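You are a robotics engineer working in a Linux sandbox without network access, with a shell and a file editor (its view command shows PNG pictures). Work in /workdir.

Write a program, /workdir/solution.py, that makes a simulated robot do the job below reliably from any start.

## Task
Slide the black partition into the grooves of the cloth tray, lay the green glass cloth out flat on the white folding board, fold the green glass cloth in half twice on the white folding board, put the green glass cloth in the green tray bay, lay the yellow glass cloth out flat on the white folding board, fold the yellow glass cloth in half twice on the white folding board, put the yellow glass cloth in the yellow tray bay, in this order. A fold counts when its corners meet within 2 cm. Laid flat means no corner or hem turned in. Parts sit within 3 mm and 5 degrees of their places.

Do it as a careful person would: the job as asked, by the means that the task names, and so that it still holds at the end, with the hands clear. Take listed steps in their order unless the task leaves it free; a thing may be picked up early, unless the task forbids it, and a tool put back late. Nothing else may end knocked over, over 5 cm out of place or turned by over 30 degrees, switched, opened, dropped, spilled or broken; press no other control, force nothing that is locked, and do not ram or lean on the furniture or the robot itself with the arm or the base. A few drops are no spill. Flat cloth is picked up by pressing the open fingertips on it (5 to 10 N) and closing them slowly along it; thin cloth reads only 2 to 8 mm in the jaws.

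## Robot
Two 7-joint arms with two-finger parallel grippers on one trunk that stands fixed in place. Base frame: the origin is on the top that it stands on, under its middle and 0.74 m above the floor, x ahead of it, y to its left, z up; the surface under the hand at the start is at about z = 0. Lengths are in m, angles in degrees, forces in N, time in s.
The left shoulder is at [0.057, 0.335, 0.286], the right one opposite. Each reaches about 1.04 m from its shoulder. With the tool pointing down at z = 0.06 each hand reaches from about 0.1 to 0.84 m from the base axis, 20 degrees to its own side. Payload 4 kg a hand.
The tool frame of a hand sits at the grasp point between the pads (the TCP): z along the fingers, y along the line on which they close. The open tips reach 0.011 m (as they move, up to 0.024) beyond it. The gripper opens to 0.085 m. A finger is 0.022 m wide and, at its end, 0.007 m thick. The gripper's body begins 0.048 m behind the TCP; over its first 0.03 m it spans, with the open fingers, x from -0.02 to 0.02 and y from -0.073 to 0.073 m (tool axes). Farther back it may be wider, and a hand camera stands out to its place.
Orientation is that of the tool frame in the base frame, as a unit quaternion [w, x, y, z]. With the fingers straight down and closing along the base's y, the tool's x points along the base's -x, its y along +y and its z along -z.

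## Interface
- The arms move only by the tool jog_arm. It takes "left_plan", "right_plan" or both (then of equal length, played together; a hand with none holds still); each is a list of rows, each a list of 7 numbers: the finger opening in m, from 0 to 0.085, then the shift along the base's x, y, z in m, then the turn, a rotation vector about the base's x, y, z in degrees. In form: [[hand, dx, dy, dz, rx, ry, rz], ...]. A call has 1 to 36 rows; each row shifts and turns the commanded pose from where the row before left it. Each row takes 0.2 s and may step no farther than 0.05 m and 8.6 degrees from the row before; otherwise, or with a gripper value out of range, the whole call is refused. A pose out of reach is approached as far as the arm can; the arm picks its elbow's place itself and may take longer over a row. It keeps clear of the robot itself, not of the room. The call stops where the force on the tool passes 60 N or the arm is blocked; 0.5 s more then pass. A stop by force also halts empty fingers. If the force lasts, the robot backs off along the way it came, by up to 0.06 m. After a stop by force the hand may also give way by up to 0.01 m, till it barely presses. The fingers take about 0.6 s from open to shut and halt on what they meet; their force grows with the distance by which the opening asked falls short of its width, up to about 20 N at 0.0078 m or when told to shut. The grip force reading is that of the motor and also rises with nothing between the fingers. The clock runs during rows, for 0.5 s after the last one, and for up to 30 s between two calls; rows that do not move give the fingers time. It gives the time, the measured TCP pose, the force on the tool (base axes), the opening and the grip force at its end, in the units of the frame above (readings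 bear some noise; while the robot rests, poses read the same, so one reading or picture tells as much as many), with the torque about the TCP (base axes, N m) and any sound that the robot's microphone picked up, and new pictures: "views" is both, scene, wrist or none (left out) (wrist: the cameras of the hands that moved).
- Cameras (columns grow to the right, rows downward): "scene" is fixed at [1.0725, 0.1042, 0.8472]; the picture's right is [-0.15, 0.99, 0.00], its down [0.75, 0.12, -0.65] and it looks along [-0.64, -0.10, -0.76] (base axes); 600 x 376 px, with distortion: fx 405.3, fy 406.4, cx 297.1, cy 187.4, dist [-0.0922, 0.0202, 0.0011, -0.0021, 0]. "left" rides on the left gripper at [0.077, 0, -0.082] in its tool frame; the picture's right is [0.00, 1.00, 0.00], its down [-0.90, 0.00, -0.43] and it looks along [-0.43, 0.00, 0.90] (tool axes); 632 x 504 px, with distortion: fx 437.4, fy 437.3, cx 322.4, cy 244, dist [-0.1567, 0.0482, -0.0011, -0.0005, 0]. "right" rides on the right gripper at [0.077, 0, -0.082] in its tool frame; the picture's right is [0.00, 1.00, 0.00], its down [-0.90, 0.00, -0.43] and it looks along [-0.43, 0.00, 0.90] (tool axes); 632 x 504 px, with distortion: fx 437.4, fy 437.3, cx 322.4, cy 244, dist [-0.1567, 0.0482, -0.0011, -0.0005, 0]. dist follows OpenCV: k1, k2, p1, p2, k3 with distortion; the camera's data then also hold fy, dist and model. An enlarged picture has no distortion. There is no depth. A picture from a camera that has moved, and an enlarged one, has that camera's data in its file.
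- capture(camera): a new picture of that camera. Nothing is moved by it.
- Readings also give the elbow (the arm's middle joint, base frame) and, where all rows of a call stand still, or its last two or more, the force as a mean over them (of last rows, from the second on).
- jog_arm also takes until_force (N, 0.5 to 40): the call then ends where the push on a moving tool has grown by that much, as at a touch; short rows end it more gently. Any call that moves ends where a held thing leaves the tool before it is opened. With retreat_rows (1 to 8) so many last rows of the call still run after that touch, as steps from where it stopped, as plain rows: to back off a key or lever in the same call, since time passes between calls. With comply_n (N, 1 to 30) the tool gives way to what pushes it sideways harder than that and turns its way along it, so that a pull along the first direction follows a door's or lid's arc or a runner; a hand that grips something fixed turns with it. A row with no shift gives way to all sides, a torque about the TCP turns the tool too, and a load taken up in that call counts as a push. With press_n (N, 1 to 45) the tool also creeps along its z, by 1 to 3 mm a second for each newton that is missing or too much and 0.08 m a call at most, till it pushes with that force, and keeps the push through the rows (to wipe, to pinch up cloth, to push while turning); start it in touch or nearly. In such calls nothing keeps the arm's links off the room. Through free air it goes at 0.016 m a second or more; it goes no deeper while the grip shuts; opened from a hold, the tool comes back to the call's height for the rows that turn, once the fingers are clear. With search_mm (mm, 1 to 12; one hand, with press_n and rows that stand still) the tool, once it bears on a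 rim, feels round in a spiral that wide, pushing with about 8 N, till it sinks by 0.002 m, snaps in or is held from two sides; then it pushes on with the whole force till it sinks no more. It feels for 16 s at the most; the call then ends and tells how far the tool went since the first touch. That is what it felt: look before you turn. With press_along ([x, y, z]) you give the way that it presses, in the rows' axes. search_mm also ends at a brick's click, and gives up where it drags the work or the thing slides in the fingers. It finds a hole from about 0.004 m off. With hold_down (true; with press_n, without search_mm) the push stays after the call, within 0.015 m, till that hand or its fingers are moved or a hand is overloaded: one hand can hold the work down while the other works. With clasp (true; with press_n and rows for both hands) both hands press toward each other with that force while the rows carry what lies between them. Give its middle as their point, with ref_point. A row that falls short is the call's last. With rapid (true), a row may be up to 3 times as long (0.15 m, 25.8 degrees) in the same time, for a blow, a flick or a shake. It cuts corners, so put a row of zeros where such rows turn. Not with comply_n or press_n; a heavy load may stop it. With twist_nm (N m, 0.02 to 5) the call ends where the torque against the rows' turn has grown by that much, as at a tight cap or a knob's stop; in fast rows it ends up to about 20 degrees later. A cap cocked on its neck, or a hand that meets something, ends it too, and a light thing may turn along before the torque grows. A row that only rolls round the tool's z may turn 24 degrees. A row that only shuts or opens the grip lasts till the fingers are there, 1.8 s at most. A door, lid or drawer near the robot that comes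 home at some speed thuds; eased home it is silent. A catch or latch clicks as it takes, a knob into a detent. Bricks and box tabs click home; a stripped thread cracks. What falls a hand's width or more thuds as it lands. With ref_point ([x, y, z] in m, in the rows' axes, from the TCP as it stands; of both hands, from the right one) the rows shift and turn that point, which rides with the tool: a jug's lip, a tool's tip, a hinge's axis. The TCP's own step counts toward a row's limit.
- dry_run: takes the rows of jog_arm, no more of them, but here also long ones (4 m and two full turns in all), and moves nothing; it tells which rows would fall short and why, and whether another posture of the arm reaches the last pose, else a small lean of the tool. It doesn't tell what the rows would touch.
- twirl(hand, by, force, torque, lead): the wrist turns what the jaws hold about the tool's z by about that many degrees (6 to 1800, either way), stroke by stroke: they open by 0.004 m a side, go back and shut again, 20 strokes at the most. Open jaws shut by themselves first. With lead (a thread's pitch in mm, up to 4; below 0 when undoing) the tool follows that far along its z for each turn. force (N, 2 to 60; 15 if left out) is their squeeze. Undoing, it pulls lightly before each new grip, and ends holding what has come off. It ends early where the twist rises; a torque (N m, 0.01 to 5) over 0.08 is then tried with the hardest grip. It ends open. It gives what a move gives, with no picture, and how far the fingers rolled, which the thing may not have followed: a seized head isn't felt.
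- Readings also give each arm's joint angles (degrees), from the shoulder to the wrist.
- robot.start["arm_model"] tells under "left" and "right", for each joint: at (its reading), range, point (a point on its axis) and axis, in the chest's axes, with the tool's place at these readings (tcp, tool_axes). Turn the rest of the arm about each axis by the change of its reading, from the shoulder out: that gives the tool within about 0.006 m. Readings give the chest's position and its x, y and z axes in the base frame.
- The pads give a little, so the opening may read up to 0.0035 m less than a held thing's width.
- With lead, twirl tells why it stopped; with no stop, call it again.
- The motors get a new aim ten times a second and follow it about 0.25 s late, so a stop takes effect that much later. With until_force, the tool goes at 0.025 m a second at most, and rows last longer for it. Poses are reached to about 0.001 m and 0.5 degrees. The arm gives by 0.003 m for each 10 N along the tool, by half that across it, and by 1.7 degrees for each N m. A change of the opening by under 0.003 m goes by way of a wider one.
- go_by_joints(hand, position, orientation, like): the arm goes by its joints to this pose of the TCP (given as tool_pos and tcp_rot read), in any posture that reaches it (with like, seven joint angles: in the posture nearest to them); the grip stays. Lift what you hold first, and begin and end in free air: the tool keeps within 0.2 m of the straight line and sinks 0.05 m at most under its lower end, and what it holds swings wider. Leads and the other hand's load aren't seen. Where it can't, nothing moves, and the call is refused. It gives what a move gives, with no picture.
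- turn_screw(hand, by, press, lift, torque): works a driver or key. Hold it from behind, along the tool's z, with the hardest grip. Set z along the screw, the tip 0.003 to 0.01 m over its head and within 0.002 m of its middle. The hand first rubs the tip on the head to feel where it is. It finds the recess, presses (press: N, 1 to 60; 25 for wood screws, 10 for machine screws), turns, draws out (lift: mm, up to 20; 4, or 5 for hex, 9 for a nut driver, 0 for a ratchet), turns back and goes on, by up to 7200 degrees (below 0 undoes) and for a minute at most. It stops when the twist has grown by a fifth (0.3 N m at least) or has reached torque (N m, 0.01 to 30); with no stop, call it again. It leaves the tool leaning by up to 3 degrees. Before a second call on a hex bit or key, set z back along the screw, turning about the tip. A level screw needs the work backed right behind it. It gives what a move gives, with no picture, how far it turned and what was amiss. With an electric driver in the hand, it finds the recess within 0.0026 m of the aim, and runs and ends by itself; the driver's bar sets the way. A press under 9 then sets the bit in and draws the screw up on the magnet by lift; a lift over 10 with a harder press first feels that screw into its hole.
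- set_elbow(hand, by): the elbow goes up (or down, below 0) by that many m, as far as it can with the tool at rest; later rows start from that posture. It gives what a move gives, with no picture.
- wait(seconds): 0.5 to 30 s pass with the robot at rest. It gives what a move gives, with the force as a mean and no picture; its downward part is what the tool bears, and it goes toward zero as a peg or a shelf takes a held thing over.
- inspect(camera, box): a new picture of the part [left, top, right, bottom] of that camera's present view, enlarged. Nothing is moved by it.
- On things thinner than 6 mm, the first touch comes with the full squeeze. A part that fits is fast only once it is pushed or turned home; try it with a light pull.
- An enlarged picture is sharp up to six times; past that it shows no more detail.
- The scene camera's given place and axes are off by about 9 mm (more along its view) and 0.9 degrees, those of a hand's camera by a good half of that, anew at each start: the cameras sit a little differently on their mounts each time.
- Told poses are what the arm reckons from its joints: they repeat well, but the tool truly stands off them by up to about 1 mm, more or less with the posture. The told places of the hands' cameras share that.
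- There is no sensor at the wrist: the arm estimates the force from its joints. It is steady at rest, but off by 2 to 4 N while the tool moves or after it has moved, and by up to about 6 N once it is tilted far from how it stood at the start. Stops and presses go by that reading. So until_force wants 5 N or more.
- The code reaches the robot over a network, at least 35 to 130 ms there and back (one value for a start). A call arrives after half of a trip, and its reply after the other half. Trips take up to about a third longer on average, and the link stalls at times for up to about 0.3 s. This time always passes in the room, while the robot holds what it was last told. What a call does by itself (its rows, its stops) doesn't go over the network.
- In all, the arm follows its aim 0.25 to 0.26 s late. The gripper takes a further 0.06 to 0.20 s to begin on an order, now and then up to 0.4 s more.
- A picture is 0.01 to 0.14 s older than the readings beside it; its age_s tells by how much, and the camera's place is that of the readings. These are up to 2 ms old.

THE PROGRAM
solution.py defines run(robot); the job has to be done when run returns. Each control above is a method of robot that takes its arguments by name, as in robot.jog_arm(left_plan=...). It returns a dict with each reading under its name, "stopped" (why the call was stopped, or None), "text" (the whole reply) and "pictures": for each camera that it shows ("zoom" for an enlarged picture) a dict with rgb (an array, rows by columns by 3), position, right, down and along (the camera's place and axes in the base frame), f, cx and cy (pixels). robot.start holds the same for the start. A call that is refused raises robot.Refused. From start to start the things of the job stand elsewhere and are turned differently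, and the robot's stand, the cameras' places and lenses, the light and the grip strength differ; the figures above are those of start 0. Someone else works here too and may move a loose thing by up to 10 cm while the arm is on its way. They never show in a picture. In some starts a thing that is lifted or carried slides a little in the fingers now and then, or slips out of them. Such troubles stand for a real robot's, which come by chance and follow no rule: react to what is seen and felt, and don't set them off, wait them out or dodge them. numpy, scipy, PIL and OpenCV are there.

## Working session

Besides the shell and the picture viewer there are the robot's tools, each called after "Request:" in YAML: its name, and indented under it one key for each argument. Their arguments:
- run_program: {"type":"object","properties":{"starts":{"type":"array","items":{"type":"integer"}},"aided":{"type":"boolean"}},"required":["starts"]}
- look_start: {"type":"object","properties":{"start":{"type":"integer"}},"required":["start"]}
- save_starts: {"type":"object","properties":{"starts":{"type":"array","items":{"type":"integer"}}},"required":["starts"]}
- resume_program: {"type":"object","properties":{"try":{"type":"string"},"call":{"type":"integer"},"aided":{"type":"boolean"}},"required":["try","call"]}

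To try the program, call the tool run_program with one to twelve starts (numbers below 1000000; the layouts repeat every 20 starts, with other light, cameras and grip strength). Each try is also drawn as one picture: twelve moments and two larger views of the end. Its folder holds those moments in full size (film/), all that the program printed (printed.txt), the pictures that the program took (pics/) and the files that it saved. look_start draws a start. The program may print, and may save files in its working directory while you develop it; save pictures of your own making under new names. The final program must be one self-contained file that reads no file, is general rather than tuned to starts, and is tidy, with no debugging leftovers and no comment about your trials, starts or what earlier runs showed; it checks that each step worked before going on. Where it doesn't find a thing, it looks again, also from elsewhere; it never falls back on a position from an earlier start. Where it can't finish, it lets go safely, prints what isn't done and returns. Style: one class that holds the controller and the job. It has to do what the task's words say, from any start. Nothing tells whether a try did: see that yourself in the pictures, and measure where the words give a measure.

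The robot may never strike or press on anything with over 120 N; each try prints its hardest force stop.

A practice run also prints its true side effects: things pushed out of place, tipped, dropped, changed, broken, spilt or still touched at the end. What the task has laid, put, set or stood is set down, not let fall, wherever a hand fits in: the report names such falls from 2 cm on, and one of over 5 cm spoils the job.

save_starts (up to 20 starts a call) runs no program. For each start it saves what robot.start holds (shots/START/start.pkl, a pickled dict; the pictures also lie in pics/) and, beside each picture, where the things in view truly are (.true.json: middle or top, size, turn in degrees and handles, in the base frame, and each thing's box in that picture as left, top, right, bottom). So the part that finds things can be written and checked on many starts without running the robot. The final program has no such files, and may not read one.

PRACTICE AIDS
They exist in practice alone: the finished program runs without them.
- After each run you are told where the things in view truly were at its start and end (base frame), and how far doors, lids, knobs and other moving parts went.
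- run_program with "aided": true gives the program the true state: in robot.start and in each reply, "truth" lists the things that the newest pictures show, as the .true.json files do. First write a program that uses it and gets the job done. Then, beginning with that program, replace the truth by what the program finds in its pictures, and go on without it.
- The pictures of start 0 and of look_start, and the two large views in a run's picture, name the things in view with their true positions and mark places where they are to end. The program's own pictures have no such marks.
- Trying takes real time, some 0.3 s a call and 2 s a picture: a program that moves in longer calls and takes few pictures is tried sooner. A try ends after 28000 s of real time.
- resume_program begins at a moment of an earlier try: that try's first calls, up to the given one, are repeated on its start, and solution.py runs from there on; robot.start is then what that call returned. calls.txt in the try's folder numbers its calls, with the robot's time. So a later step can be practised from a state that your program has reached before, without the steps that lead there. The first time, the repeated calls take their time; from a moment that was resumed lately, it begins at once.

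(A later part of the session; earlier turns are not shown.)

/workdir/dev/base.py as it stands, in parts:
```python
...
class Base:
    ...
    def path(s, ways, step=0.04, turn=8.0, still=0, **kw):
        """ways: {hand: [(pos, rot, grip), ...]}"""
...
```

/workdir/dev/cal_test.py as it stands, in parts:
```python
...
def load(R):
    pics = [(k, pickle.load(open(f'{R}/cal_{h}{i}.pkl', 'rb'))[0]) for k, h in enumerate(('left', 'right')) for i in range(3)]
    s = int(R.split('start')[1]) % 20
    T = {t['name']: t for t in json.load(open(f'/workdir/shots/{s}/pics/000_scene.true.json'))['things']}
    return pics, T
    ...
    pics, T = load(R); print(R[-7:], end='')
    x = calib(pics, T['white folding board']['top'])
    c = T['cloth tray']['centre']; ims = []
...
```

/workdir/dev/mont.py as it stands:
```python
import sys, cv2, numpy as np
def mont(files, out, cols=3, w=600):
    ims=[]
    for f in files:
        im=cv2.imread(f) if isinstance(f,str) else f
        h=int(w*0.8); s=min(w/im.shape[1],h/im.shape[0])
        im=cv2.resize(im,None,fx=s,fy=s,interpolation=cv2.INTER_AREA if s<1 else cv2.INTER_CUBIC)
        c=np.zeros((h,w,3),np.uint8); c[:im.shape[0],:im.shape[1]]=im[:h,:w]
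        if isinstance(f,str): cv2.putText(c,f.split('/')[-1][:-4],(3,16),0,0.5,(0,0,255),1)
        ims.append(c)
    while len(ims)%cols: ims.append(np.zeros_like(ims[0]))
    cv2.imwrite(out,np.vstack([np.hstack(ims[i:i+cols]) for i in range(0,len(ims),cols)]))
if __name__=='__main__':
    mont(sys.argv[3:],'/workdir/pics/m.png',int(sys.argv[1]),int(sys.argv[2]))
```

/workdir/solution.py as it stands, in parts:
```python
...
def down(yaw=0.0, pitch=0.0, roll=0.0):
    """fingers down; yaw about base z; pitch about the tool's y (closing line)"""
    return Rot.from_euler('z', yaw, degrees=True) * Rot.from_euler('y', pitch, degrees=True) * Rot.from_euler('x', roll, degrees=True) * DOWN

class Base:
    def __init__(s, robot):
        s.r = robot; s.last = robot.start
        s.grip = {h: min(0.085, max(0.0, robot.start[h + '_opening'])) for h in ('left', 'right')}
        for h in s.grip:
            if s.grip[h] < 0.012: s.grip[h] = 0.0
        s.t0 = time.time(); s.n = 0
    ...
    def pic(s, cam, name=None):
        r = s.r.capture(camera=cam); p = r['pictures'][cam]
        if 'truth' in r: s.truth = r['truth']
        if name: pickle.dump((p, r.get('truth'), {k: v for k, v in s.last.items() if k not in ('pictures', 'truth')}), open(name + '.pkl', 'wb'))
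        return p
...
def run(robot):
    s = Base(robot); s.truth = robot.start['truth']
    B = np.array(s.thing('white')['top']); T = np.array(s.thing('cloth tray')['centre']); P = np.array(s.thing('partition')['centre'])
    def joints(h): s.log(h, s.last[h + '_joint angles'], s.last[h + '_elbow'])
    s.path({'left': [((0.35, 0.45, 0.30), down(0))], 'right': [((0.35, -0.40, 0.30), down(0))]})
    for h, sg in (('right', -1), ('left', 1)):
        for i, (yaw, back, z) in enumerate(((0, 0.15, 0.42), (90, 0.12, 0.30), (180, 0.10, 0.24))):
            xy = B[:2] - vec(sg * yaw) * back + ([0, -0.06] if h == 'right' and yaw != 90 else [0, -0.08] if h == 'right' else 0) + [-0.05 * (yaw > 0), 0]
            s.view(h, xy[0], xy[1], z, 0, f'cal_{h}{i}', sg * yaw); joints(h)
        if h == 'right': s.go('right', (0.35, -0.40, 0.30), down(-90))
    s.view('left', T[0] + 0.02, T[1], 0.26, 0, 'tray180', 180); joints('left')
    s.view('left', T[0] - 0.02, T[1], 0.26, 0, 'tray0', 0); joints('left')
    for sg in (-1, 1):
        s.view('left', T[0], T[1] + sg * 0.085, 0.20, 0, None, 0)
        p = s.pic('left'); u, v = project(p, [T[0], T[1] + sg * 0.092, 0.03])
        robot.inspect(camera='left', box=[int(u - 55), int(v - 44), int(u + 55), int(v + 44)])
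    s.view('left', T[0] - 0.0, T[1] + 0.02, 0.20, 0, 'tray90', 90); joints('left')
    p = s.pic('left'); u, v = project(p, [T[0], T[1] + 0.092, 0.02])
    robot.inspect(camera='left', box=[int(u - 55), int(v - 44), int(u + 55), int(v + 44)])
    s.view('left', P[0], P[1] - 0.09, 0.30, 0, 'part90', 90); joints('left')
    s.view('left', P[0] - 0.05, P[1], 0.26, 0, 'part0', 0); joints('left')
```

```bash
cd /workdir && cat > dev/t.py <<'EOF'
exec(open('/workdir/dev/cal_test.py').read().split("if __name__")[0])
sys.path.insert(0,'/workdir/dev'); from mont import mont
R='/workdir/runs/011_start11'
z=glob.glob(R+'/pics/*zoom.png')[0]
j=json.load(open(z[:-3]+'json')); print(j)
a=cv2.imread(R+'/pics/'+sorted(f.split('/')[-1] for f in glob.glob(R+'/pics/*left.png'))[-1])
b=pickle.load(open('/workdir/runs/011_start0/tray180.pkl','rb'))[0]['rgb'][:,:,::-1]
mont([z,a[0:100,440:565].copy(),b[30:130,70:195].copy(),b[30:130,440:565].copy()],'/workdir/pics/m.png',4,450)
EOF
python3 dev/t.py
```

```text
{'position': [0.5197, 0.3806, 0.2004], 'right': [-0.0058, 1.0, 0.0013], 'down': [0.9032, 0.0047, 0.4291], 'along': [0.4291, 0.0037, -0.9032], 'f': 2276.5, 'cx': 438.5, 'cy': 1337.3, 'age_s': 0.056}
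```

View /workdir/pics/m.png

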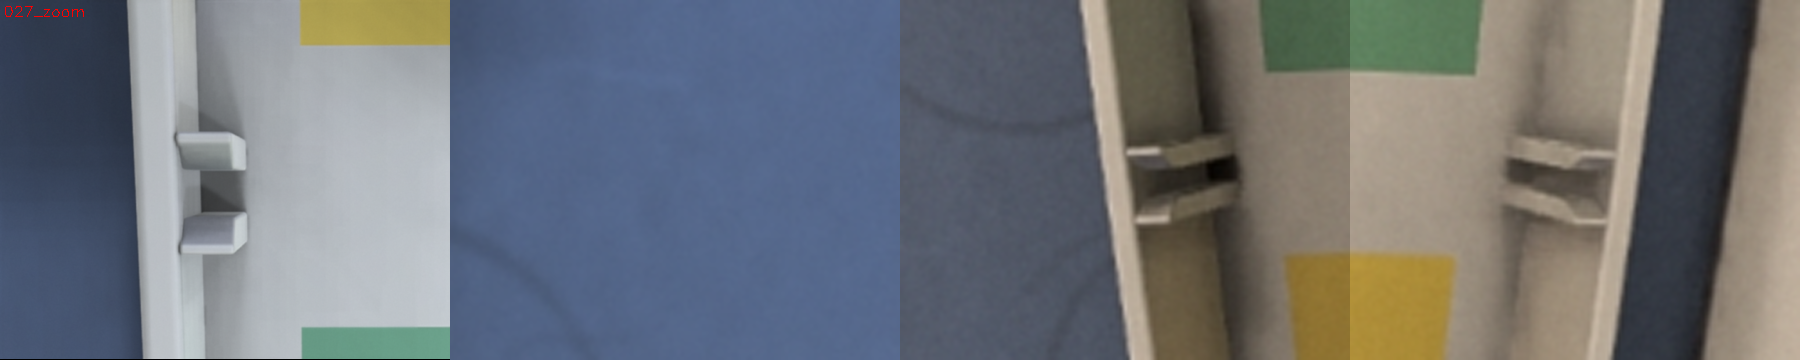

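```bash
cd /workdir && cat > dev/p0_head.py <<'EOF'
"""Fits the partition into the cloth tray, then lays out, folds and stores two glass cloths."""
import cv2
import numpy as np
from scipy.optimize import least_squares
from scipy.spatial.transform import Rotation

HANDS = ("left", "right")
SIDE = {"left": 1, "right": -1}
OTHER = {"left": "right", "right": "left"}
UP = np.array([0.0, 0.0, 1.0])
FINGERS_DOWN = Rotation.from_quat([0, 1, 0, 0])

OPEN = 0.085                                  # widest opening of the jaws
CAMERA = np.array([0.077, 0.0, -0.082])       # a hand's camera in its tool frame
WRIST = 0.3095                                # from the wrist's centre to the TCP
REACH = 0.705                                 # farthest that the wrist is sent from its shoulder
YAW_RANGE = (-5.0, 275.0)                     # turns that suit the left wrist; mirrored for the right
GIVE = 0.0003                                 # m for each N along the tool

BOARD = (0.346, 0.356, 0.005)                 # size along its x and y, height of its top
TRAY = (0.38, 0.2, 0.036)
TRAY_FLOOR, TRAY_WALL = 0.004, 0.004
BAY_OFFSET = 0.094                            # from the grooves to the middle of a bay
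LABEL = (0.16, 0.17)                          # the coloured floor of a bay
PARTITION = (0.003, 0.19, 0.06)
TABLE = (0.05, 0.85, -0.6, 0.75)              # where things are looked for: x from, to, y from, to


class ClothJob:
    """The two-arm controller, its picture processing and the job."""

    def __init__(self, robot):
        self.robot = robot
        self.now = robot.start
        self.grip = {h: float(np.clip(self.now[h + "_opening"], 0, OPEN)) for h in HANDS}
        self.pressed = {h: 0.0 for h in HANDS}
        self.mount = {h: np.zeros(6) for h in HANDS}
        self.shoulder = {h: np.add(self.now["chest position"], robot.start["arm_model"][h]["point"][1]) for h in HANDS}
        self.board = self.tray = self.stand = None

    # ---------------------------------------------------------------- geometry

    @staticmethod
    def unit(v):
        return np.asarray(v, float) / max(np.linalg.norm(v), 1e-9)

    @staticmethod
    def way(degrees):
        """Level unit vector with this heading."""
        return np.array([np.cos(np.radians(degrees)), np.sin(np.radians(degrees))])

    @staticmethod
    def heading(v):
        return float(np.degrees(np.arctan2(v[1], v[0])))

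    @staticmethod
    def wrap(degrees, period=360.0):
        return (degrees + period / 2) % period - period / 2

    @classmethod
    def at(cls, frame, x, y, z=None):
        """Base position of a point given in a level frame (x, y, heading)."""
        xy = np.array(frame[:2]) + x * cls.way(frame[2]) + y * cls.way(frame[2] + 90)
        return xy if z is None else np.append(xy, z)

    @classmethod
    def within(cls, frame, points):
        """Level base positions expressed in a frame (x, y, heading)."""
        d = np.asarray(points)[..., :2] - frame[:2]
        return np.stack([d @ cls.way(frame[2]), d @ cls.way(frame[2] + 90)], -1)

    @staticmethod
    def pose(position, yaw, lean=(0.0, 0.0)):
        """A tool pose: position, turn about the vertical, and the degrees by which the fingers lean to x and y."""
        return np.array([*position, yaw, *lean], float)

    @staticmethod
    def attitude(pose):
        lean = Rotation.from_rotvec([pose[5], -pose[4], 0], degrees=True)
        return lean * Rotation.from_euler("z", pose[3], degrees=True) * FINGERS_DOWN

    @staticmethod
    def tip_length(opening):
        """How far the fingertips reach beyond the TCP."""
        return 0.0248 - 1.9 * opening ** 2

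EOF
cat > dev/p1_motion.py <<'EOF'
    # ---------------------------------------------------------------- moving

    def where(self, hand):
        """The measured pose, its yaw unwound by the reading of the last joint."""
        w, x, y, z = self.now[hand + "_tcp_rot"]
        turn = Rotation.from_quat([x, y, z, w])
        along = turn.apply(UP)
        lean = self.unit(along[:2]) * np.degrees(np.arctan2(np.hypot(*along[:2]), -along[2]))
        level = Rotation.from_rotvec([lean[1], -lean[0], 0], degrees=True).inv() * turn
        yaw = self.heading(level.apply([-1, 0, 0]))
        rough = SIDE[hand] * (135 - self.now[hand + "_joint angles"][6])
        return self.pose(self.now[hand + "_tool_pos"], rough + self.wrap(yaw - rough), lean)

    def force(self, hand):
        return np.array(self.now[hand + "_ft_force"], float)

    def holds(self, hand):
        return self.grip[hand] == 0 and self.now[hand + "_opening"] > 0.0005

    def yaws(self, hand, yaw, period=180.0):
        """The yaws that this wrist can take and that equal this one but for whole periods."""
        options = self.wrap(yaw, period) + period * np.arange(-3, 4)
        return [y for y in options if YAW_RANGE[0] <= SIDE[hand] * y <= YAW_RANGE[1]]

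    def stretch(self, hand, pose):
        """Distance from the shoulder to the wrist at this pose."""
        return np.linalg.norm(pose[:3] - WRIST * self.attitude(pose).apply(UP) - self.shoulder[hand])

    def in_reach(self, hand, pose, way=None):
        """This pose, leaned (away from the shoulder, or along a given line) as far as the reach demands."""
        outward = self.unit(pose[:2] - self.shoulder[hand][:2])
        way = outward if way is None else way * np.sign(way @ outward + 1e-9)
        pose = pose.copy()
        while self.stretch(hand, pose) > REACH and np.hypot(*pose[4:]) < 50:
            pose[4:] += way
        return pose

    def jog(self, plans, **options):
        """Plays rows of any number; tells whether all of them ran."""
        for first in range(0, len(next(iter(plans.values()))), 36):
            rows = {h + "_plan": np.array(plan[first:first + 36], float).tolist() for h, plan in plans.items()}
            self.now = self.robot.jog_arm(**rows, **options)
            if self.now["stopped"]:
                return False
        return True

    def move(self, routes, step=0.045, turn=8.0, rest=0, **options):
        """Takes one or both hands through their lists of poses, in step with each other."""
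        last = {h: self.where(h) for h in routes}
        for h in routes:
            last[h][:3] += GIVE * self.pressed[h] * self.attitude(last[h]).apply(UP)
            self.pressed[h] = 0.0
        plans = {h: [] for h in routes}
        for goals in zip(*routes.values()):
            legs = {h: goal - last[h] for h, goal in zip(routes, goals)}
            count = max(max(np.linalg.norm(d[:3]) / step, (abs(d[3]) + np.hypot(*d[4:])) / turn) for d in legs.values())
            count = max(1, int(np.ceil(count)))
            for h, leg in legs.items():
                for _ in range(count):
                    goal = last[h] + leg / count
                    roll = (self.attitude(goal) * self.attitude(last[h]).inv()).as_rotvec(degrees=True)
                    plans[h].append([self.grip[h], *leg[:3] / count, *roll])
                    last[h] = goal
        for h in routes:
            plans[h] += [[self.grip[h]] + [0] * 6] * rest
        return self.jog(plans, **options)

    def travel(self, goals, height=0.16, rest=1):
        """Brings empty hands to these poses, quickly and clear of all that is on the table."""
        routes = {}
        for h, goal in goals.items():
            rise, over = self.where(h), goal.copy()
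            rise[2], over[2] = max(rise[2], height), max(over[2], height)
            routes[h] = [self.in_reach(h, rise), self.in_reach(h, over), goal]
        for k in (2, 0):
            if all(np.allclose(r[k], r[1] if k else self.where(h), atol=1e-3) for h, r in routes.items()):
                routes = {h: r[:k] + r[k + 1:] for h, r in routes.items()}
        if not self.move(routes, step=0.07, turn=15.0, rest=rest, rapid=True):
            self.move({h: [goal] for h, goal in goals.items()}, rest=rest)

    def set_grip(self, hands, opening, rows=2):
        for h in hands:
            self.grip[h] = opening
        self.jog({h: [[opening] + [0] * 6] * rows for h in hands})

    def shifted(self, hand, by):
        """The present pose, shifted."""
        pose = self.where(hand)
        pose[:3] += by
        return pose

    def rest_pose(self, hand):
        return self.pose((0.36, SIDE[hand] * 0.42, 0.26), SIDE[hand] * 90)

    def park(self, *hands):
        """Takes hands aside; an elbow that has swung inward or sunk is put right there."""
        self.travel({h: self.rest_pose(h) for h in hands}, rest=0)
        for h in hands:
            elbow = self.now[h + "_elbow"]
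            if SIDE[h] * elbow[1] < 0.27 or elbow[2] < 0.58 or abs(self.where(h)[3] - SIDE[h] * 90) > 10:
                self.straighten(h)

    def straighten(self, hand):
        pose = self.rest_pose(hand)
        x, y, z, w = self.attitude(pose).as_quat()
        like = [-45, 15, -45, 112, 12, 60, 80]
        try:
            self.now = self.robot.go_by_joints(hand=hand, position=pose[:3].tolist(), orientation=[w, x, y, z], like=like)
        except self.robot.Refused:
            self.now = self.robot.set_elbow(hand=hand, by=0.2)

EOF
cat > dev/p2_see.py <<'EOF'
    # ---------------------------------------------------------------- pictures

    @staticmethod
    def axes(pic):
        return np.stack([pic["right"], pic["down"], pic["along"]], 1)

    @classmethod
    def remounted(cls, pic, error):
        """The picture with its told place and axes corrected by the error of the camera's mount."""
        u, _, v = np.linalg.svd(pic["told"][1])
        axes = u @ v @ Rotation.from_rotvec(error[3:]).as_matrix()
        return dict(pic, position=pic["told"][0] + u @ v @ error[:3], right=axes[:, 0], down=axes[:, 1], along=axes[:, 2])

    def picture(self, camera):
        pic = dict(self.robot.capture(camera=camera)["pictures"][camera], camera=camera)
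        if camera == "scene":
            return pic
        pic.update(told=(pic["position"], self.axes(pic)), opening=self.now[camera + "_opening"])
        return self.remounted(pic, self.mount[camera])

    def view_pose(self, hand, target, height, yaw, slant=15.0):
        """Where the hand has to be for its camera, at this height, to see the target slanting down."""
        camera = np.append(target[:2] - self.way(yaw) * height * np.tan(np.radians(slant)), height)
        upright = self.pose((0, 0, 0), yaw)
        return self.in_reach(hand, self.pose(camera - self.attitude(upright).apply(CAMERA), yaw))

    def view(self, hand, target, height, yaw, slant=15.0):
        self.grip[hand] = OPEN
        self.travel({hand: self.view_pose(hand, target, height, yaw, slant)}, rest=2)
        return self.picture(hand)

    def survey(self):
        """Pictures of the table: by the scene camera, then by the hands' cameras from several places."""
        yield self.picture("scene")
        for hand, spots in (("left", ((0.5, 0.15), (0.5, 0.42), (0.3, 0.2))), ("right", ((0.5, -0.2), (0.3, -0.2)))):
            self.park(OTHER[hand])
            for spot in spots:
                yield self.view(hand, np.array(spot), 0.44, SIDE[hand] * 90)

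    def search(self, finder, name):
        for pic in self.survey():
            found = finder(pic)
            if found is not None:
                return found
        raise RuntimeError("the %s was not found" % name)

    @classmethod
    def project(cls, pic, points):
        local = (np.asarray(points, float) - pic["position"]) @ cls.axes(pic)
        x, y = np.moveaxis(local[..., :2] / np.maximum(local[..., 2:], 1e-6), -1, 0)
        k1, k2, p1, p2, k3 = pic["dist"]
        r2 = np.minimum(x * x + y * y, 2.0)
        gain = 1 + r2 * (k1 + r2 * (k2 + r2 * k3))
        u = x * gain + 2 * p1 * x * y + p2 * (r2 + 2 * x * x)
        v = y * gain + p1 * (r2 + 2 * y * y) + 2 * p2 * x * y
        return np.stack([pic["cx"] + pic["f"] * u, pic["cy"] + pic["fy"] * v], -1).astype(np.float32)

    @staticmethod
    def unhidden(pic, pixels):
        """Which pixels lie in the picture and are not covered by the camera's own fingers."""
        u, v = pixels[..., 0], pixels[..., 1]
        rows, columns = pic["rgb"].shape[:2]
        inside = (u > 2) & (u < columns - 3) & (v > 2) & (v < rows - 3)
        if pic["camera"] == "scene":
            return inside
        beyond_tips = v < pic["cy"] + (0.12 if pic["opening"] > 0.08 else 0.03) * pic["f"]
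        return inside & (beyond_tips | (np.abs(u - pic["cx"]) < (3.9 * pic["opening"] - 0.06) * pic["f"]))

    @classmethod
    def top_view(cls, pic, box, z, cell):
        """The picture as a map of the level z (rows along x, columns along y), and which cells it shows."""
        x, y = np.meshgrid(np.arange(box[0], box[1], cell), np.arange(box[2], box[3], cell), indexing="ij")
        pixels = cls.project(pic, np.stack([x, y, np.full_like(x, z)], -1))
        return cv2.remap(pic["rgb"], pixels, None, cv2.INTER_LINEAR).astype(np.float32), cls.unhidden(pic, pixels)

    @staticmethod
    def coloured(image, colour):
        """Mask of the green or the yellow parts of an image."""
        red, green, blue = np.moveaxis(np.log(cv2.GaussianBlur(image, (0, 0), 0.8) + 8), -1, 0)
        tint = green - (red + blue) / 2
        if colour == "green":
            return (tint > 0.11) & (green > red + 0.07) & (green > blue - 0.03) & (green > 3.6)
        return (tint > 0.14) & (red > blue + 0.55) & (red > green - 0.03) & (red > 3.9)

    @classmethod
    def rectangles(cls, mask, box, cell, clean):
        """For each patch of a map: its frame (y along the longer side), length, width and how well it fills them."""
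        mask = cv2.morphologyEx(mask.astype(np.uint8), cv2.MORPH_OPEN, np.ones((int(clean / cell) | 1,) * 2))
        for contour in cv2.findContours(mask, cv2.RETR_EXTERNAL, cv2.CHAIN_APPROX_SIMPLE)[0]:
            corners = cv2.boxPoints(cv2.minAreaRect(contour))[:, ::-1] * cell + [box[0], box[2]]
            short, long = sorted((corners[1] - corners[0], corners[2] - corners[1]), key=np.linalg.norm)
            length, width = np.linalg.norm(long), np.linalg.norm(short)
            frame = np.array([*corners.mean(0), cls.wrap(cls.heading(long) - 90, 180)])
            yield frame, length, width, cv2.contourArea(contour) * cell ** 2 / max(length * width, 1e-9)

    def spot_board(self, pic):
        image, shown = self.top_view(pic, TABLE, BOARD[2], 0.004)
        white = image.min(2) * shown
        for share in (0.7, 0.8, 0.6):
            for frame, length, width, fill in self.rectangles(white > share * np.percentile(white, 96), TABLE, 0.004, 0.06):
                if 0.32 < width and length < 0.39 and fill > 0.85:
                    return np.array([*frame[:2], self.wrap(frame[2], 90)])
        return None

    def spot_tray(self, pic):
        """The tray's frame; its x points to the green bay."""
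        image, shown = self.top_view(pic, TABLE, TRAY_FLOOR, 0.003)
        labels = [[frame for frame, length, width, fill in self.rectangles(self.coloured(image, c) & shown, TABLE, 0.003, 0.009)
                   if 0.1 < width and length < 0.19 and fill > 0.82] for c in ("green", "yellow")]
        for green in labels[0]:
            for yellow in labels[1]:
                apart = green[:2] - yellow[:2]
                if abs(np.linalg.norm(apart) - 2 * BAY_OFFSET) < 0.03:
                    return np.array([*(green[:2] + yellow[:2]) / 2, self.heading(apart)])
        return None

    def spot_partition(self, pic, z=PARTITION[2] / 2):
        image, shown = self.top_view(pic, TABLE, z, 0.002)
        red, blue = image[..., 0], image[..., 2]
        table = shown & (blue > 1.2 * red)
        if not table.any():
            return None
        dark = shown & (blue < 0.62 * np.median(blue[table])) & (blue < 1.25 * red + 2) & (blue > 0.6 * image[..., 1])
        dark = cv2.morphologyEx(dark.astype(np.uint8), cv2.MORPH_CLOSE, np.ones((3, 3)))
        found = [(abs(length - PARTITION[1]), tuple(frame)) for frame, length, width, fill in self.rectangles(dark, TABLE, 0.002, 0.006)
                 if 0.16 < length < 0.27 and width < 0.11 and fill > 0.5]
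        return np.array(min(found)[1]) if found else None

    # ---------------------------------------------------------------- fitting outlines

    @staticmethod
    def contrast(pic, kind):
        """An image in which a thing of this kind is brighter than what surrounds it."""
        red, green, blue = np.moveaxis(pic["rgb"].astype(np.float32), -1, 0)
        return {"white": red, "label": green - np.minimum(red, blue), "black": -4000 * np.log(blue + 30) / 40}[kind]

    @classmethod
    def level_edges(cls, frame, size, z, kind, offset=0.0):
        """The edges of a level rectangle, each as (one end, other end, way out, kind of contrast)."""
        corners = [cls.at(frame, offset + sx * size[0] / 2, sy * size[1] / 2, z) for sx, sy in ((1, -1), (1, 1), (-1, 1), (-1, -1))]
        return [(corners[k], corners[(k + 1) % 4], np.append(cls.way(frame[2] + 90 * k), 0), kind) for k in range(4)]

    @classmethod
    def edge_rays(cls, pic, edge, span):
        """Rays (in the camera's axes) to where the picture shows this edge, at most span from where it should be."""
        a, b, out, kind = edge
        spots = a + np.linspace(0.06, 0.94, 25)[:, None] * (b - a)
        offsets = np.arange(-span, span + 1e-9, 0.00025)
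        pixels = cls.project(pic, spots[:, None] + offsets[:, None] * out)
        profile = cv2.remap(cls.contrast(pic, kind), pixels, None, cv2.INTER_LINEAR)
        slope = -4 * np.gradient(cv2.GaussianBlur(profile, (0, 0), 2.5, sigmaY=0.01), axis=1)
        shown = cls.unhidden(pic, pixels)
        peak, row = (slope * shown).argmax(1), np.arange(len(spots))
        k = np.clip(peak, 4, len(offsets) - 5)
        good = (k == peak) & (slope[row, k] > 5) & shown[row, k - 4] & shown[row, k + 4]
        before, top, after = (slope[row, k + d] for d in (-1, 0, 1))
        found = offsets[k] + 0.000125 * (before - after) / np.minimum(before - 2 * top + after, -1e-9)
        return ((spots + found[:, None] * out)[good] - pic["position"]) @ cls.axes(pic)

    @classmethod
    def fit(cls, model, guess, spread, spans):
        """Fits numbers so that the edges lie on the pictures; model(numbers) lists (picture, edges).

        Gives the numbers and the share of the expected edge points that agree with them."""
        numbers = guess = np.array(guess, float)

        def misses(x):
            rows = []
            for (pic, edges), found in zip(model(x), rays):
                for (a, b, _, _), ray in zip(edges, found):
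                    normal = cls.unit(np.cross(a - pic["position"], b - a))
                    rows.append(ray @ cls.axes(pic).T @ normal / 0.0004)
            return np.concatenate(rows + [2 * (x - guess) / spread])

        for span in spans:
            rays = [[cls.edge_rays(pic, edge, span) for edge in edges] for pic, edges in model(numbers)]
            result = least_squares(misses, numbers, x_scale=spread, loss="cauchy" if span < 0.01 else "soft_l1", max_nfev=25)
            numbers = result.x
        expected = sum(cls.unhidden(pic, cls.project(pic, a + np.linspace(0.06, 0.94, 25)[:, None] * (b - a))).sum()
                       for pic, edges in model(numbers) for a, b, _, _ in edges)
        return numbers, np.sum(np.abs(result.fun[:-len(guess)]) < 3) / max(expected, 20)

    @classmethod
    def tray_edges(cls, frame, label=LABEL, rim=True):
        edges = [e for side in (1, -1) for e in cls.level_edges(frame, label, TRAY_FLOOR, "label", side * BAY_OFFSET)]
        return edges + cls.level_edges(frame, TRAY, TRAY[2], "white") if rim else edges

    def calibrate(self):
        """Finds the board and the tray, and from several views of them the errors of the hands' camera mounts."""
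        self.park(*HANDS)
        board, tray = self.search(self.spot_board, "folding board"), self.search(self.spot_tray, "cloth tray")
        self.park(*HANDS)
        of_board, of_tray = [], []
        for hand in ("right", "left"):
            s = SIDE[hand]
            for x, y, height, yaw in ((-0.02, 0.1, 0.4, 90), (-0.04, -0.02, 0.36, 10), (-0.07, 0.16, 0.27, 10),
                                      (-0.12, 0.13, 0.26, 180), (-0.12, -0.05, 0.3, 180)):
                of_board.append(self.view(hand, self.at(board, x, s * y), height, s * yaw))
            if hand == "right":
                self.park(hand)
        for x, y, yaw in ((-0.03, -0.03, 180), (0.05, 0.03, 180), (0, 0.02, 90)):
            of_tray.append(self.view("left", self.at(tray, x, y), 0.3, yaw, 12))
        self.adjust(board, tray, of_board, of_tray)

    def adjust(self, board, tray, of_board, of_tray):
        def model(x):
            seen = [self.remounted(p, x[:6] if p["camera"] == "left" else x[6:12]) for p in of_board + of_tray]
            edges = [self.level_edges(x[12:15], x[18:20], BOARD[2], "white")] * len(of_board)
            return list(zip(seen, edges + [self.tray_edges(x[15:18], x[20:22], rim=False)] * len(of_tray)))

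        guess = [0] * 12 + [*board, *tray, *BOARD[:2], *LABEL]
        spread = np.array(([0.004] * 3 + [0.008] * 3) * 2 + [0.05, 0.05, 10] * 2 + [0.003] * 4)
        x, share = self.fit(model, guess, spread, (0.025, 0.012, 0.004, 0.002))
        if share < 0.5:
            raise RuntimeError("the board and the tray could not be measured")
        self.mount, self.board, self.tray = {"left": x[:6], "right": x[6:12]}, x[12:15], x[15:18]

EOF
cat > dev/hooks.py <<'EOF'

import time, pickle
np.set_printoptions(precision=4, suppress=True, linewidth=220)
class Dev(ClothJob):
    def __init__(s, robot):
        super().__init__(robot); s.t0 = time.time(); s.f = open('log.txt', 'w'); s.npic = 0; s.truth = robot.start.get('truth'); s.calls = 0
    def log(s, *a): print('[%.0f t=%.1f]' % (time.time() - s.t0, s.now['clock']), *a, file=s.f, flush=True)
    def say(s, *a): s.log(*a); print('[t=%.0f]' % s.now['clock'], *a, flush=True)
    def jog(s, plans, **kw):
        ok = super().jog(plans, **kw)
        if s.now.get('truth'): s.truth = s.now['truth']
        extra = [l for l in s.now['text'].split('\n') if not l.startswith(('left_', 'right_', 'clock', 'chest', 'left joints', 'right joints'))]
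        if extra: s.log('NOTE', extra)
        s.log('  jog', len(next(iter(plans.values()))), {k: v for k, v in kw.items()}, *[(h[0], np.round(s.where(h), 3).tolist(), 'F', s.now[h + '_ft_force'], 'o', s.now[h + '_opening'], 'j7', s.now[h + '_joint angles'][6], 'el', np.round(s.now[h + '_elbow'], 2).tolist()) for h in plans])
        return ok
    def picture(s, camera):
        cap = s.robot.capture
        class R:
            def __getattr__(_, n): return getattr(real, n)
            def capture(_, camera):
                r = cap(camera=camera); s.truth = r.get('truth') or s.truth; return r
        real = s.robot; s.robot = R()
        try: pic = super().picture(camera)
        finally: s.robot = real
        s.npic += 1; s.log('  pic', s.npic, camera)
        pickle.dump(dict(pic, rgb=cv2.imencode('.png', pic['rgb'])[1], truth=s.truth, poses={h: s.where(h) for h in HANDS}, grip=dict(s.grip), clock=s.now['clock'], board=s.board, tray=s.tray), open('p%03d.pkl' % s.npic, 'wb'))
        return pic
    def thing(s, name):
        return next((x for x in s.truth or [] if x['name'].startswith(name)), None)
EOF
cat > dev/lib.py <<'EOF'
import pickle, glob, json, sys, os
import numpy as np, cv2
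sys.path.insert(0, '/workdir/dev')
from mont import mont
np.set_printoptions(precision=4, suppress=True, linewidth=220)
exec(''.join(open(f).read() for f in sorted(glob.glob('/workdir/dev/p[0-9]_*.py'))))
def loadpic(f):
    p = pickle.load(open(f, 'rb')); p['rgb'] = cv2.imdecode(p['rgb'], 1); return p
def truth0(R):
    s = int(R.rstrip('/').split('start')[1]) % 20
    return {t['name']: t for t in json.load(open(f'/workdir/shots/{s}/pics/000_scene.true.json'))['things']}
def job():
    class Rb: start = pickle.load(open('/workdir/shots/0/start.pkl', 'rb'))
    return ClothJob(Rb())
def bgr(im): return np.ascontiguousarray(np.clip(im, 0, 255).astype(np.uint8)[:, :, ::-1])
EOF
cat > dev/build.sh <<'EOF'
#!/bin/bash
cd /workdir; cat dev/p[0-9]_*.py dev/hooks.py dev/$1.py > solution.py; python3 -m py_compile solution.py; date
EOF
chmod +x dev/build.sh
cat > dev/t.py <<'EOF'
from lib import *
J = job()
for s in range(20):
    d = pickle.load(open(f'/workdir/shots/{s}/start.pkl', 'rb')); p = dict(d['pictures']['scene'], camera='scene'); T = truth0(f'start{s}')
    f = lambda r, t: None if r is None else np.round(np.append((r[:2] - t[:2]) * 1000, r[2]))
    print(s, f(J.spot_board(p), T['white folding board']['top']), f(J.spot_tray(p), T['cloth tray']['centre']), f(J.spot_partition(p), T['partition']['centre']))
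EOF
cd dev; python3 t.py
```

```text
0 [11. 21.  0.] [ 4. 24.  0.] [17. 20.  2.]
1 [-7.  9.  0.] [-10.  15.  -0.] [-9. 10.  2.]
2 [3. 1. 0.] [ 6.  3. -0.] [ 1.  6. -2.]
3 [ 5. 20. -1.] [ 9. 27. -0.] [ 5. 26.  0.]
4 [-9. -7.  0.] [-9. -5.  0.] [-7. -2. -1.]
5 [-3. 15. -1.] [ 1. 25. -2.] [ 26. 504.  36.]
6 [-25.  -3.   0.] [-30.  -1.  -0.] [-31.  -7.   0.]
7 [-13.  -3.   0.] [-12.   1.  -1.] [491. 346.  29.]
8 [-3.  9.  0.] [-0.  6.  0.] [ 4. 10.  0.]
9 [-3. 15.  0.] [-7. 19. -0.] [375. 304.   1.]
10 [ 9. 11.  0.] [ 8. 13.  0.] [12. 14. -1.]
11 [11. 17. -0.] [6. 5. 0.] [22. 10.  1.]
12 [-19.   1.   0.] [-17.   6.   0.] None
13 [-1. -5.  0.] [-3. -0.  0.] [-1. -3.  0.]
14 [ 11. -15.  -0.] [  5. -14.   1.] [ 17. -15.   1.]
15 [-3. -1.  0.] [-0.  2.  0.] [-2.  6.  0.]
16 [-11.   5.   0.] None [-5. 10.  0.]
17 [5. 9. 0.] [ 2. 16.  0.] [ 235. -718.  -90.]
18 [9. 7. 0.] [ 9. 11.  0.] [  32. -715.  -90.]
19 [-5. -5.  0.] [-8. 10.  0.] [-1.  0.  0.]
```

```bash
cd /workdir && python3 - <<'EOF'
s=open('dev/p2_see.py').read()
s=s.replace('''        self.adjust(board, tray, of_board, of_tray)
''','''        nearer = [self.spot_board(pic) for pic in of_board]
        board = next((frame for frame in nearer if frame is not None), board)
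        self.adjust(board, self.refine(tray, of_tray, self.spot_tray), of_board, of_tray)

    @staticmethod
    def refine(frame, pictures, finder):
        return next((found for found in map(finder, pictures) if found is not None), frame)
''').replace('''        nearer = [self.spot_board(pic) for pic in of_board]
        board = next((frame for frame in nearer if frame is not None), board)
        self.adjust(board,''','''        self.adjust(self.refine(board, of_board, self.spot_board),''').replace('(0.025, 0.012, 0.004, 0.002)','(0.02, 0.01, 0.004, 0.002)').replace('-4000 * np.log(blue + 30) / 40','-100 * np.log(blue + 30)')
s=s.replace("((-0.03, -0.03, 180), (0.05, 0.03, 180), (0, 0.02, 90))","((0.06, 0.04, 180), (-0.04, -0.04, 180), (0, 0.02, 90))")
open('dev/p2_see.py','w').write(s)
EOF
cat > dev/p3_part.py <<'EOF'
    # ---------------------------------------------------------------- the partition

    @classmethod
    def plate_edges(cls, pic, centre, turn):
        """The partition's outline as this picture shows it; turn gives its axes (thickness, length, height)."""
        normal, along, up = turn.as_matrix().T
        facing = np.sign((pic["position"] - centre) @ normal) * normal * PARTITION[0] / 2
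        edges = []
        for out, reach, run in ((up, 2, along), (-up, 2, along), (along, 1, up), (-along, 1, up)):
            middle = centre + out * PARTITION[reach] / 2
            middle = middle - facing * np.sign((pic["position"] - middle) @ out)
            half = run * PARTITION[3 - reach] / 2
            edges.append((middle - half, middle + half, out, "black"))
        return edges

    def fit_plate(self, pictures, frame, z, tip=0.0, spans=(0.02, 0.008, 0.003)):
        """Level frame of the partition with its middle at z, tipped over by so many degrees, and how well it fits."""
        def model(x):
            turn = Rotation.from_euler("yz", [tip, x[2]], degrees=True)
            return [(pic, self.plate_edges(pic, np.append(x[:2], z), turn)) for pic in pictures]

        return self.fit(model, frame, np.array([0.03, 0.03, 10]), spans)

    def face_views(self, frame):
        """Two pictures of the partition's face."""
        yaw = min(self.yaws("left", frame[2]), key=lambda y: abs(y - 170))
        return [self.view("left", self.at(frame, 0, y), 0.26, yaw, slant) for y, slant in ((0.03, 28), (-0.03, 20))]

    def find_partition(self):
        """The frame of the standing partition."""
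        beside_board = np.append(self.at(self.board, -BOARD[0] / 2 - 0.04, 0), self.board[2])
        guess = self.spot_partition(self.view("left", beside_board[:2], 0.36, 180, 20))
        pictures = self.survey()
        while True:
            if guess is not None:
                self.park("right")
                views = self.face_views(guess)
                frame, share = self.fit_plate(views, self.refine(guess, views, self.spot_partition), PARTITION[2] / 2)
                if share > 0.55:
                    return frame
            pic = next(pictures, None)
            if pic is None:
                raise RuntimeError("the partition was not found standing")
            guess = self.spot_partition(pic)

    def take_partition(self, frame):
        """Draws the standing partition up out of its stand; gives its middle and axes in the tool frame."""
        yaw = min(self.yaws("left", frame[2] + 90), key=lambda y: abs(y - 90))
        self.grip["left"] = 0.05
        self.travel({"left": self.pose(self.at(frame, 0.03, 0, 0.12), yaw)}, rest=2)
        again, share = self.fit_plate([self.picture("left")], frame, PARTITION[2] / 2, spans=(0.004,))
        if share < 0.3 or np.linalg.norm(self.within(frame, again)[0]) > 0.004:
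            return None
        self.move({"left": [self.pose(self.at(frame, 0, 0, 0.092), yaw)]}, rest=1)
        if self.move({"left": [self.pose(self.at(frame, 0, 0, 0.053), yaw)]}, until_force=8):
            self.set_grip(["left"], 0.0, 4)
        tool = self.where("left")
        if self.holds("left"):
            self.move({"left": [self.shifted("left", 0.065 * UP)]}, step=0.015)
        if not self.holds("left"):
            self.set_grip(["left"], 0.05)
            return None
        inverse = self.attitude(tool).inv()
        return (inverse.apply(self.at(frame, 0, 0, PARTITION[2] / 2) - tool[:3]) * [1, 0, 1],
                inverse * Rotation.from_euler("z", tool[3] - 90, degrees=True))

    def check_hold(self, hold):
        """Shows the held partition to the right camera; gives how it sits in the fingers now."""
        yaw = self.board[2] + 90
        self.move({"left": [self.pose(self.at(self.board, 0.0, 0.03, 0.12), yaw)]}, step=0.035)
        tool = self.where("left")
        centre, turn = tool[:3] + self.attitude(tool).apply(hold[0]), self.attitude(tool) * hold[1]
        self.grip["right"] = OPEN
        lens = self.at(self.board, -0.26, 0.0, 0.27)
        watch = self.pose((0, 0, 0), self.board[2] - 5, 28 * self.way(self.board[2]))
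        watch[:3] = lens - self.attitude(watch).apply(CAMERA)
        self.travel({"right": watch}, rest=2)
        pic = self.picture("right")
        self.park("right")

        def slid(x):
            return centre + turn.apply([0, x[0], x[1]]), turn * Rotation.from_euler("x", x[2], degrees=True)

        x, share = self.fit(lambda x: [(pic, self.plate_edges(pic, *slid(x)))], np.zeros(3), np.array([0.02, 0.02, 15]), (0.02, 0.008, 0.003))
        self.log("hold", x, share)
        if share < 0.4 or (np.hypot(*x[:2]) < 0.002 and abs(x[2]) < 1):
            return hold
        inverse = self.attitude(tool).inv()
        return inverse.apply(slid(x)[0] - tool[:3]), inverse * slid(x)[1]

    def holding(self, hold, centre, turn):
        """The pose of the left hand that puts the partition's middle and axes there."""
        attitude = turn * hold[1].inv()
        return self.as_pose(centre - attitude.apply(hold[0]), attitude, 90)

    def slide_in(self, hold, shift):
        """Lowers the held partition into the grooves; tells whether it went home."""
        heading = self.wrap(self.tray[2], 180)
        level = Rotation.from_euler("z", heading, degrees=True)
        frame = np.array([*self.tray[:2], heading])

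        def pose(bottom):
            return self.holding(hold, self.at(frame, 0, shift, bottom + PARTITION[2] / 2), level)

        self.move({"left": [pose(TRAY[2] + 0.03)]}, step=0.035)
        self.move({"left": [pose(TRAY[2] + 0.004)]}, step=0.02, rest=1)
        self.move({"left": [pose(TRAY_FLOOR - 0.003)]}, step=0.005, until_force=10)
        short = self.where("left")[2] - pose(TRAY_FLOOR)[2]
        self.log("short", short, self.force("left"), self.now["left_torque"])
        if short < 0.002 and self.holds("left"):
            return True
        self.move({"left": [self.shifted("left", (TRAY[2] + 0.035 - short) * UP)]}, step=0.015)
        return False

EOF
python3 - <<'EOF'
s=open('/workdir/dev/p1_motion.py').read()
a=s.index('    def where('); b=s.index('    def force(')
s=s[:a]+'''    def where(self, hand):
        """The measured pose, its yaw unwound by the reading of the last joint."""
        w, x, y, z = self.now[hand + "_tcp_rot"]
        rough = SIDE[hand] * (135 - self.now[hand + "_joint angles"][6])
        return self.as_pose(self.now[hand + "_tool_pos"], Rotation.from_quat([x, y, z, w]), rough)

'''+s[b:]
open('/workdir/dev/p1_motion.py','w').write(s)
s=open('/workdir/dev/p0_head.py').read()
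s=s.replace('''    @staticmethod
    def tip_length''','''    @classmethod
    def as_pose(cls, position, attitude, rough_yaw):
        along = attitude.apply(UP)
        lean = cls.unit(along[:2]) * np.degrees(np.arctan2(np.hypot(*along[:2]), -along[2]))
        upright = Rotation.from_rotvec([lean[1], -lean[0], 0], degrees=True).inv() * attitude
        return cls.pose(position, rough_yaw + cls.wrap(cls.heading(upright.apply([-1, 0, 0])) - rough_yaw), lean)

    @staticmethod
    def tip_length''')
open('/workdir/dev/p0_head.py','w').write(s)
EOF
cat > dev/e8.py <<'EOF'
def run(robot):
    s = Dev(robot)
    B = np.array(s.thing('white')['top']); T = np.array(s.thing('cloth tray')['centre']); P = np.array(s.thing('partition')['centre'])
    err = lambda f, t: np.round(np.append((f[:2] - t[:2]) * 1000, f[2]), 2)
    s.calibrate()
    f = s.find_partition()
    s.say('board', err(s.board, B), 'tray', err(s.tray, T), 'part', err(f, P))
    hold = s.take_partition(f)
    if hold is None: s.say('no hold'); return
    hold = s.check_hold(hold)
    for shift in (0, 0.0012, -0.0012):
        ok = s.slide_in(hold, shift); s.say('in', ok, shift)
        if ok: break
    s.set_grip(['left'], 0.04); s.move({'left': [s.shifted('left', 0.08 * UP)]})
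    s.view('left', s.tray[:2], 0.26, 180, 25)
EOF
dev/build.sh e8
```

```text
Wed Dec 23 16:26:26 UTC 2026
```

Request:
run_program:
  starts: [0,5,6,11]
  aided: true

```text
start 0: the program ran to its end; ended at 82 s after 55 calls; force stops 0; side effects: none; picture: runs/012_start0/film.png
truly, at the start (base frame, m): partition middle [0.32, 0.13, 0.03], turned 90.0 degrees; green glass cloth middle [0.607, -0.248, 0.016], its own corners [[0.598, -0.269, 0.001], [0.715, -0.244, 0.001], [0.599, -0.246, 0.003], [0.593, -0.234, 0.003]], 36% lying open; white folding board top [0.535, 0.105, 0.005], turned 90.0 degrees; green tray bay top [0.614, 0.415, 0.004], turned 90.0 degrees; yellow glass cloth middle [0.311, -0.198, 0.014], its own corners [[0.235, -0.152, 0.003], [0.354, -0.139, 0.001], [0.225, -0.219, 0.001], [0.23, -0.135, 0.001]], 29% lying open; yellow tray bay top [0.426, 0.415, 0.004], turned 90.0 degrees; cloth tray middle [0.52, 0.415, 0.018], turned 90.0 degrees
truly, at the end (base frame, m): partition middle [0.521, 0.415, 0.034], turned 90.0 degrees; green glass cloth middle [0.607, -0.248, 0.016], its own corners [[0.598, -0.269, 0.001], [0.715, -0.244, 0.001], [0.599, -0.246, 0.003], [0.593, -0.234, 0.003]], 36% lying open; white folding board top [0.535, 0.105, 0.005], turned 90.0 degrees; green tray bay top [0.614, 0.415, 0.004], turned 90.0 degrees; yellow glass cloth middle [0.311, -0.198, 0.014], its own corners [[0.235, -0.152, 0.003], [0.354, -0.139, 0.001], [0.225, -0.219, 0.001], [0.23, -0.135, 0.001]], 29% lying open; yellow tray bay top [0.426, 0.415, 0.004], turned 90.0 degrees; cloth tray middle [0.52, 0.415, 0.018], turned 90.0 degrees
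[t=52] board [ 0.89 -0.49 -0.02] tray [ 0.49 -0.51 -0.05] part [ 0.43 -0.46 -0.06]
[t=77] in True 0

start 5: the program ran to its end; ended at 81 s after 55 calls; force stops 0; side effects: none; picture: runs/012_start5/film.png
truly, at the start (base frame, m): partition middle [0.22, 0.18, 0.03], turned 90.0 degrees; green glass cloth middle [0.482, -0.175, 0.016], its own corners [[0.478, -0.198, 0.001], [0.587, -0.149, 0.001], [0.474, -0.175, 0.003], [0.466, -0.165, 0.003]], 36% lying open; white folding board top [0.435, 0.155, 0.005], turned 90.0 degrees; green tray bay top [0.514, 0.465, 0.004], turned 90.0 degrees; yellow glass cloth middle [0.215, -0.154, 0.014], its own corners [[0.126, -0.147, 0.003], [0.226, -0.081, 0.001], [0.148, -0.211, 0.001], [0.114, -0.134, 0.001]], 30% lying open; yellow tray bay top [0.326, 0.465, 0.004], turned 90.0 degrees; cloth tray middle [0.42, 0.465, 0.018], turned 90.0 degrees
truly, at the end (base frame, m): partition middle [0.42, 0.465, 0.034], turned 90.0 degrees; green glass cloth middle [0.482, -0.175, 0.016], its own corners [[0.478, -0.198, 0.001], [0.587, -0.149, 0.001], [0.474, -0.175, 0.003], [0.466, -0.165, 0.003]], 36% lying open; white folding board top [0.435, 0.155, 0.005], turned 90.0 degrees; green tray bay top [0.514, 0.465, 0.004], turned 90.0 degrees; yellow glass cloth middle [0.215, -0.154, 0.014], its own corners [[0.126, -0.147, 0.003], [0.226, -0.081, 0.001], [0.148, -0.211, 0.001], [0.114, -0.134, 0.001]], 30% lying open; yellow tray bay top [0.326, 0.465, 0.004], turned 90.0 degrees; cloth tray middle [0.42, 0.465, 0.018], turned 90.0 degrees
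[t=52] board [-0.39  0.43 -0.1 ] tray [ 0.31  0.22 -0.06] part [ 0.34  0.18 -0.08]
[t=75] in True 0

start 6: the program ran to its end; ended at 52 s after 40 calls; force stops 0; side effects: none; picture: runs/012_start6/film.png
truly, at the start (base frame, m): partition middle [0.27, 0.18, 0.03], turned 90.0 degrees; green glass cloth middle [0.576, -0.194, 0.016], its own corners [[0.567, -0.215, 0.001], [0.684, -0.194, 0.001], [0.569, -0.192, 0.003], [0.563, -0.18, 0.003]], 36% lying open; white folding board top [0.485, 0.155, 0.005], turned 90.0 degrees; green tray bay top [0.564, 0.465, 0.004], turned 90.0 degrees; yellow glass cloth middle [0.321, -0.201, 0.014], its own corners [[0.239, -0.168, 0.003], [0.354, -0.135, 0.001], [0.24, -0.236, 0.001], [0.231, -0.152, 0.001]], 30% lying open; yellow tray bay top [0.376, 0.465, 0.004], turned 90.0 degrees; cloth tray middle [0.47, 0.465, 0.018], turned 90.0 degrees
truly, at the end (base frame, m): partition middle [0.27, 0.18, 0.03], turned 90.0 degrees; green glass cloth middle [0.576, -0.194, 0.016], its own corners [[0.567, -0.215, 0.001], [0.684, -0.194, 0.001], [0.569, -0.192, 0.003], [0.563, -0.18, 0.003]], 36% lying open; white folding board top [0.485, 0.155, 0.005], turned 90.0 degrees; green tray bay top [0.564, 0.465, 0.004], turned 90.0 degrees; yellow glass cloth middle [0.321, -0.201, 0.014], its own corners [[0.239, -0.168, 0.003], [0.354, -0.135, 0.001], [0.24, -0.236, 0.001], [0.231, -0.152, 0.001]], 30% lying open; yellow tray bay top [0.376, 0.465, 0.004], turned 90.0 degrees; cloth tray middle [0.47, 0.465, 0.018], turned 90.0 degrees
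[t=50] board [ 0.89 -0.05 -0.07] tray [0.86 0.31 0.02] part [ 0.49  0.03 -0.03]
[t=52] no hold

start 11: the program ran to its end; ended at 52 s after 41 calls; force stops 0; side effects: none; picture: runs/012_start11/film.png
truly, at the start (base frame, m): partition middle [0.32, 0.18, 0.03], turned 90.0 degrees; green glass cloth middle [0.604, -0.205, 0.016], its own corners [[0.599, -0.227, 0.001], [0.709, -0.18, 0.001], [0.595, -0.204, 0.003], [0.587, -0.194, 0.003]], 36% lying open; white folding board top [0.535, 0.155, 0.005], turned 90.0 degrees; green tray bay top [0.614, 0.465, 0.004], turned 90.0 degrees; yellow glass cloth middle [0.33, -0.2, 0.014], its own corners [[0.258, -0.148, 0.003], [0.378, -0.144, 0.001], [0.242, -0.214, 0.001], [0.255, -0.13, 0.001]], 30% lying open; yellow tray bay top [0.426, 0.465, 0.004], turned 90.0 degrees; cloth tray middle [0.52, 0.465, 0.018], turned 90.0 degrees
truly, at the end (base frame, m): partition middle [0.32, 0.18, 0.03], turned 90.0 degrees; green glass cloth middle [0.604, -0.205, 0.016], its own corners [[0.599, -0.227, 0.001], [0.709, -0.18, 0.001], [0.595, -0.204, 0.003], [0.587, -0.194, 0.003]], 36% lying open; white folding board top [0.535, 0.155, 0.005], turned 90.0 degrees; green tray bay top [0.614, 0.465, 0.004], turned 90.0 degrees; yellow glass cloth middle [0.33, -0.2, 0.014], its own corners [[0.258, -0.148, 0.003], [0.378, -0.144, 0.001], [0.242, -0.214, 0.001], [0.255, -0.13, 0.001]], 30% lying open; yellow tray bay top [0.426, 0.465, 0.004], turned 90.0 degrees; cloth tray middle [0.52, 0.465, 0.018], turned 90.0 degrees
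[t=49] board [-0.46  0.   -0.  ] tray [-0.28 -0.37  0.03] part [-0.6  -0.53 -0.19]
[t=52] no hold
```

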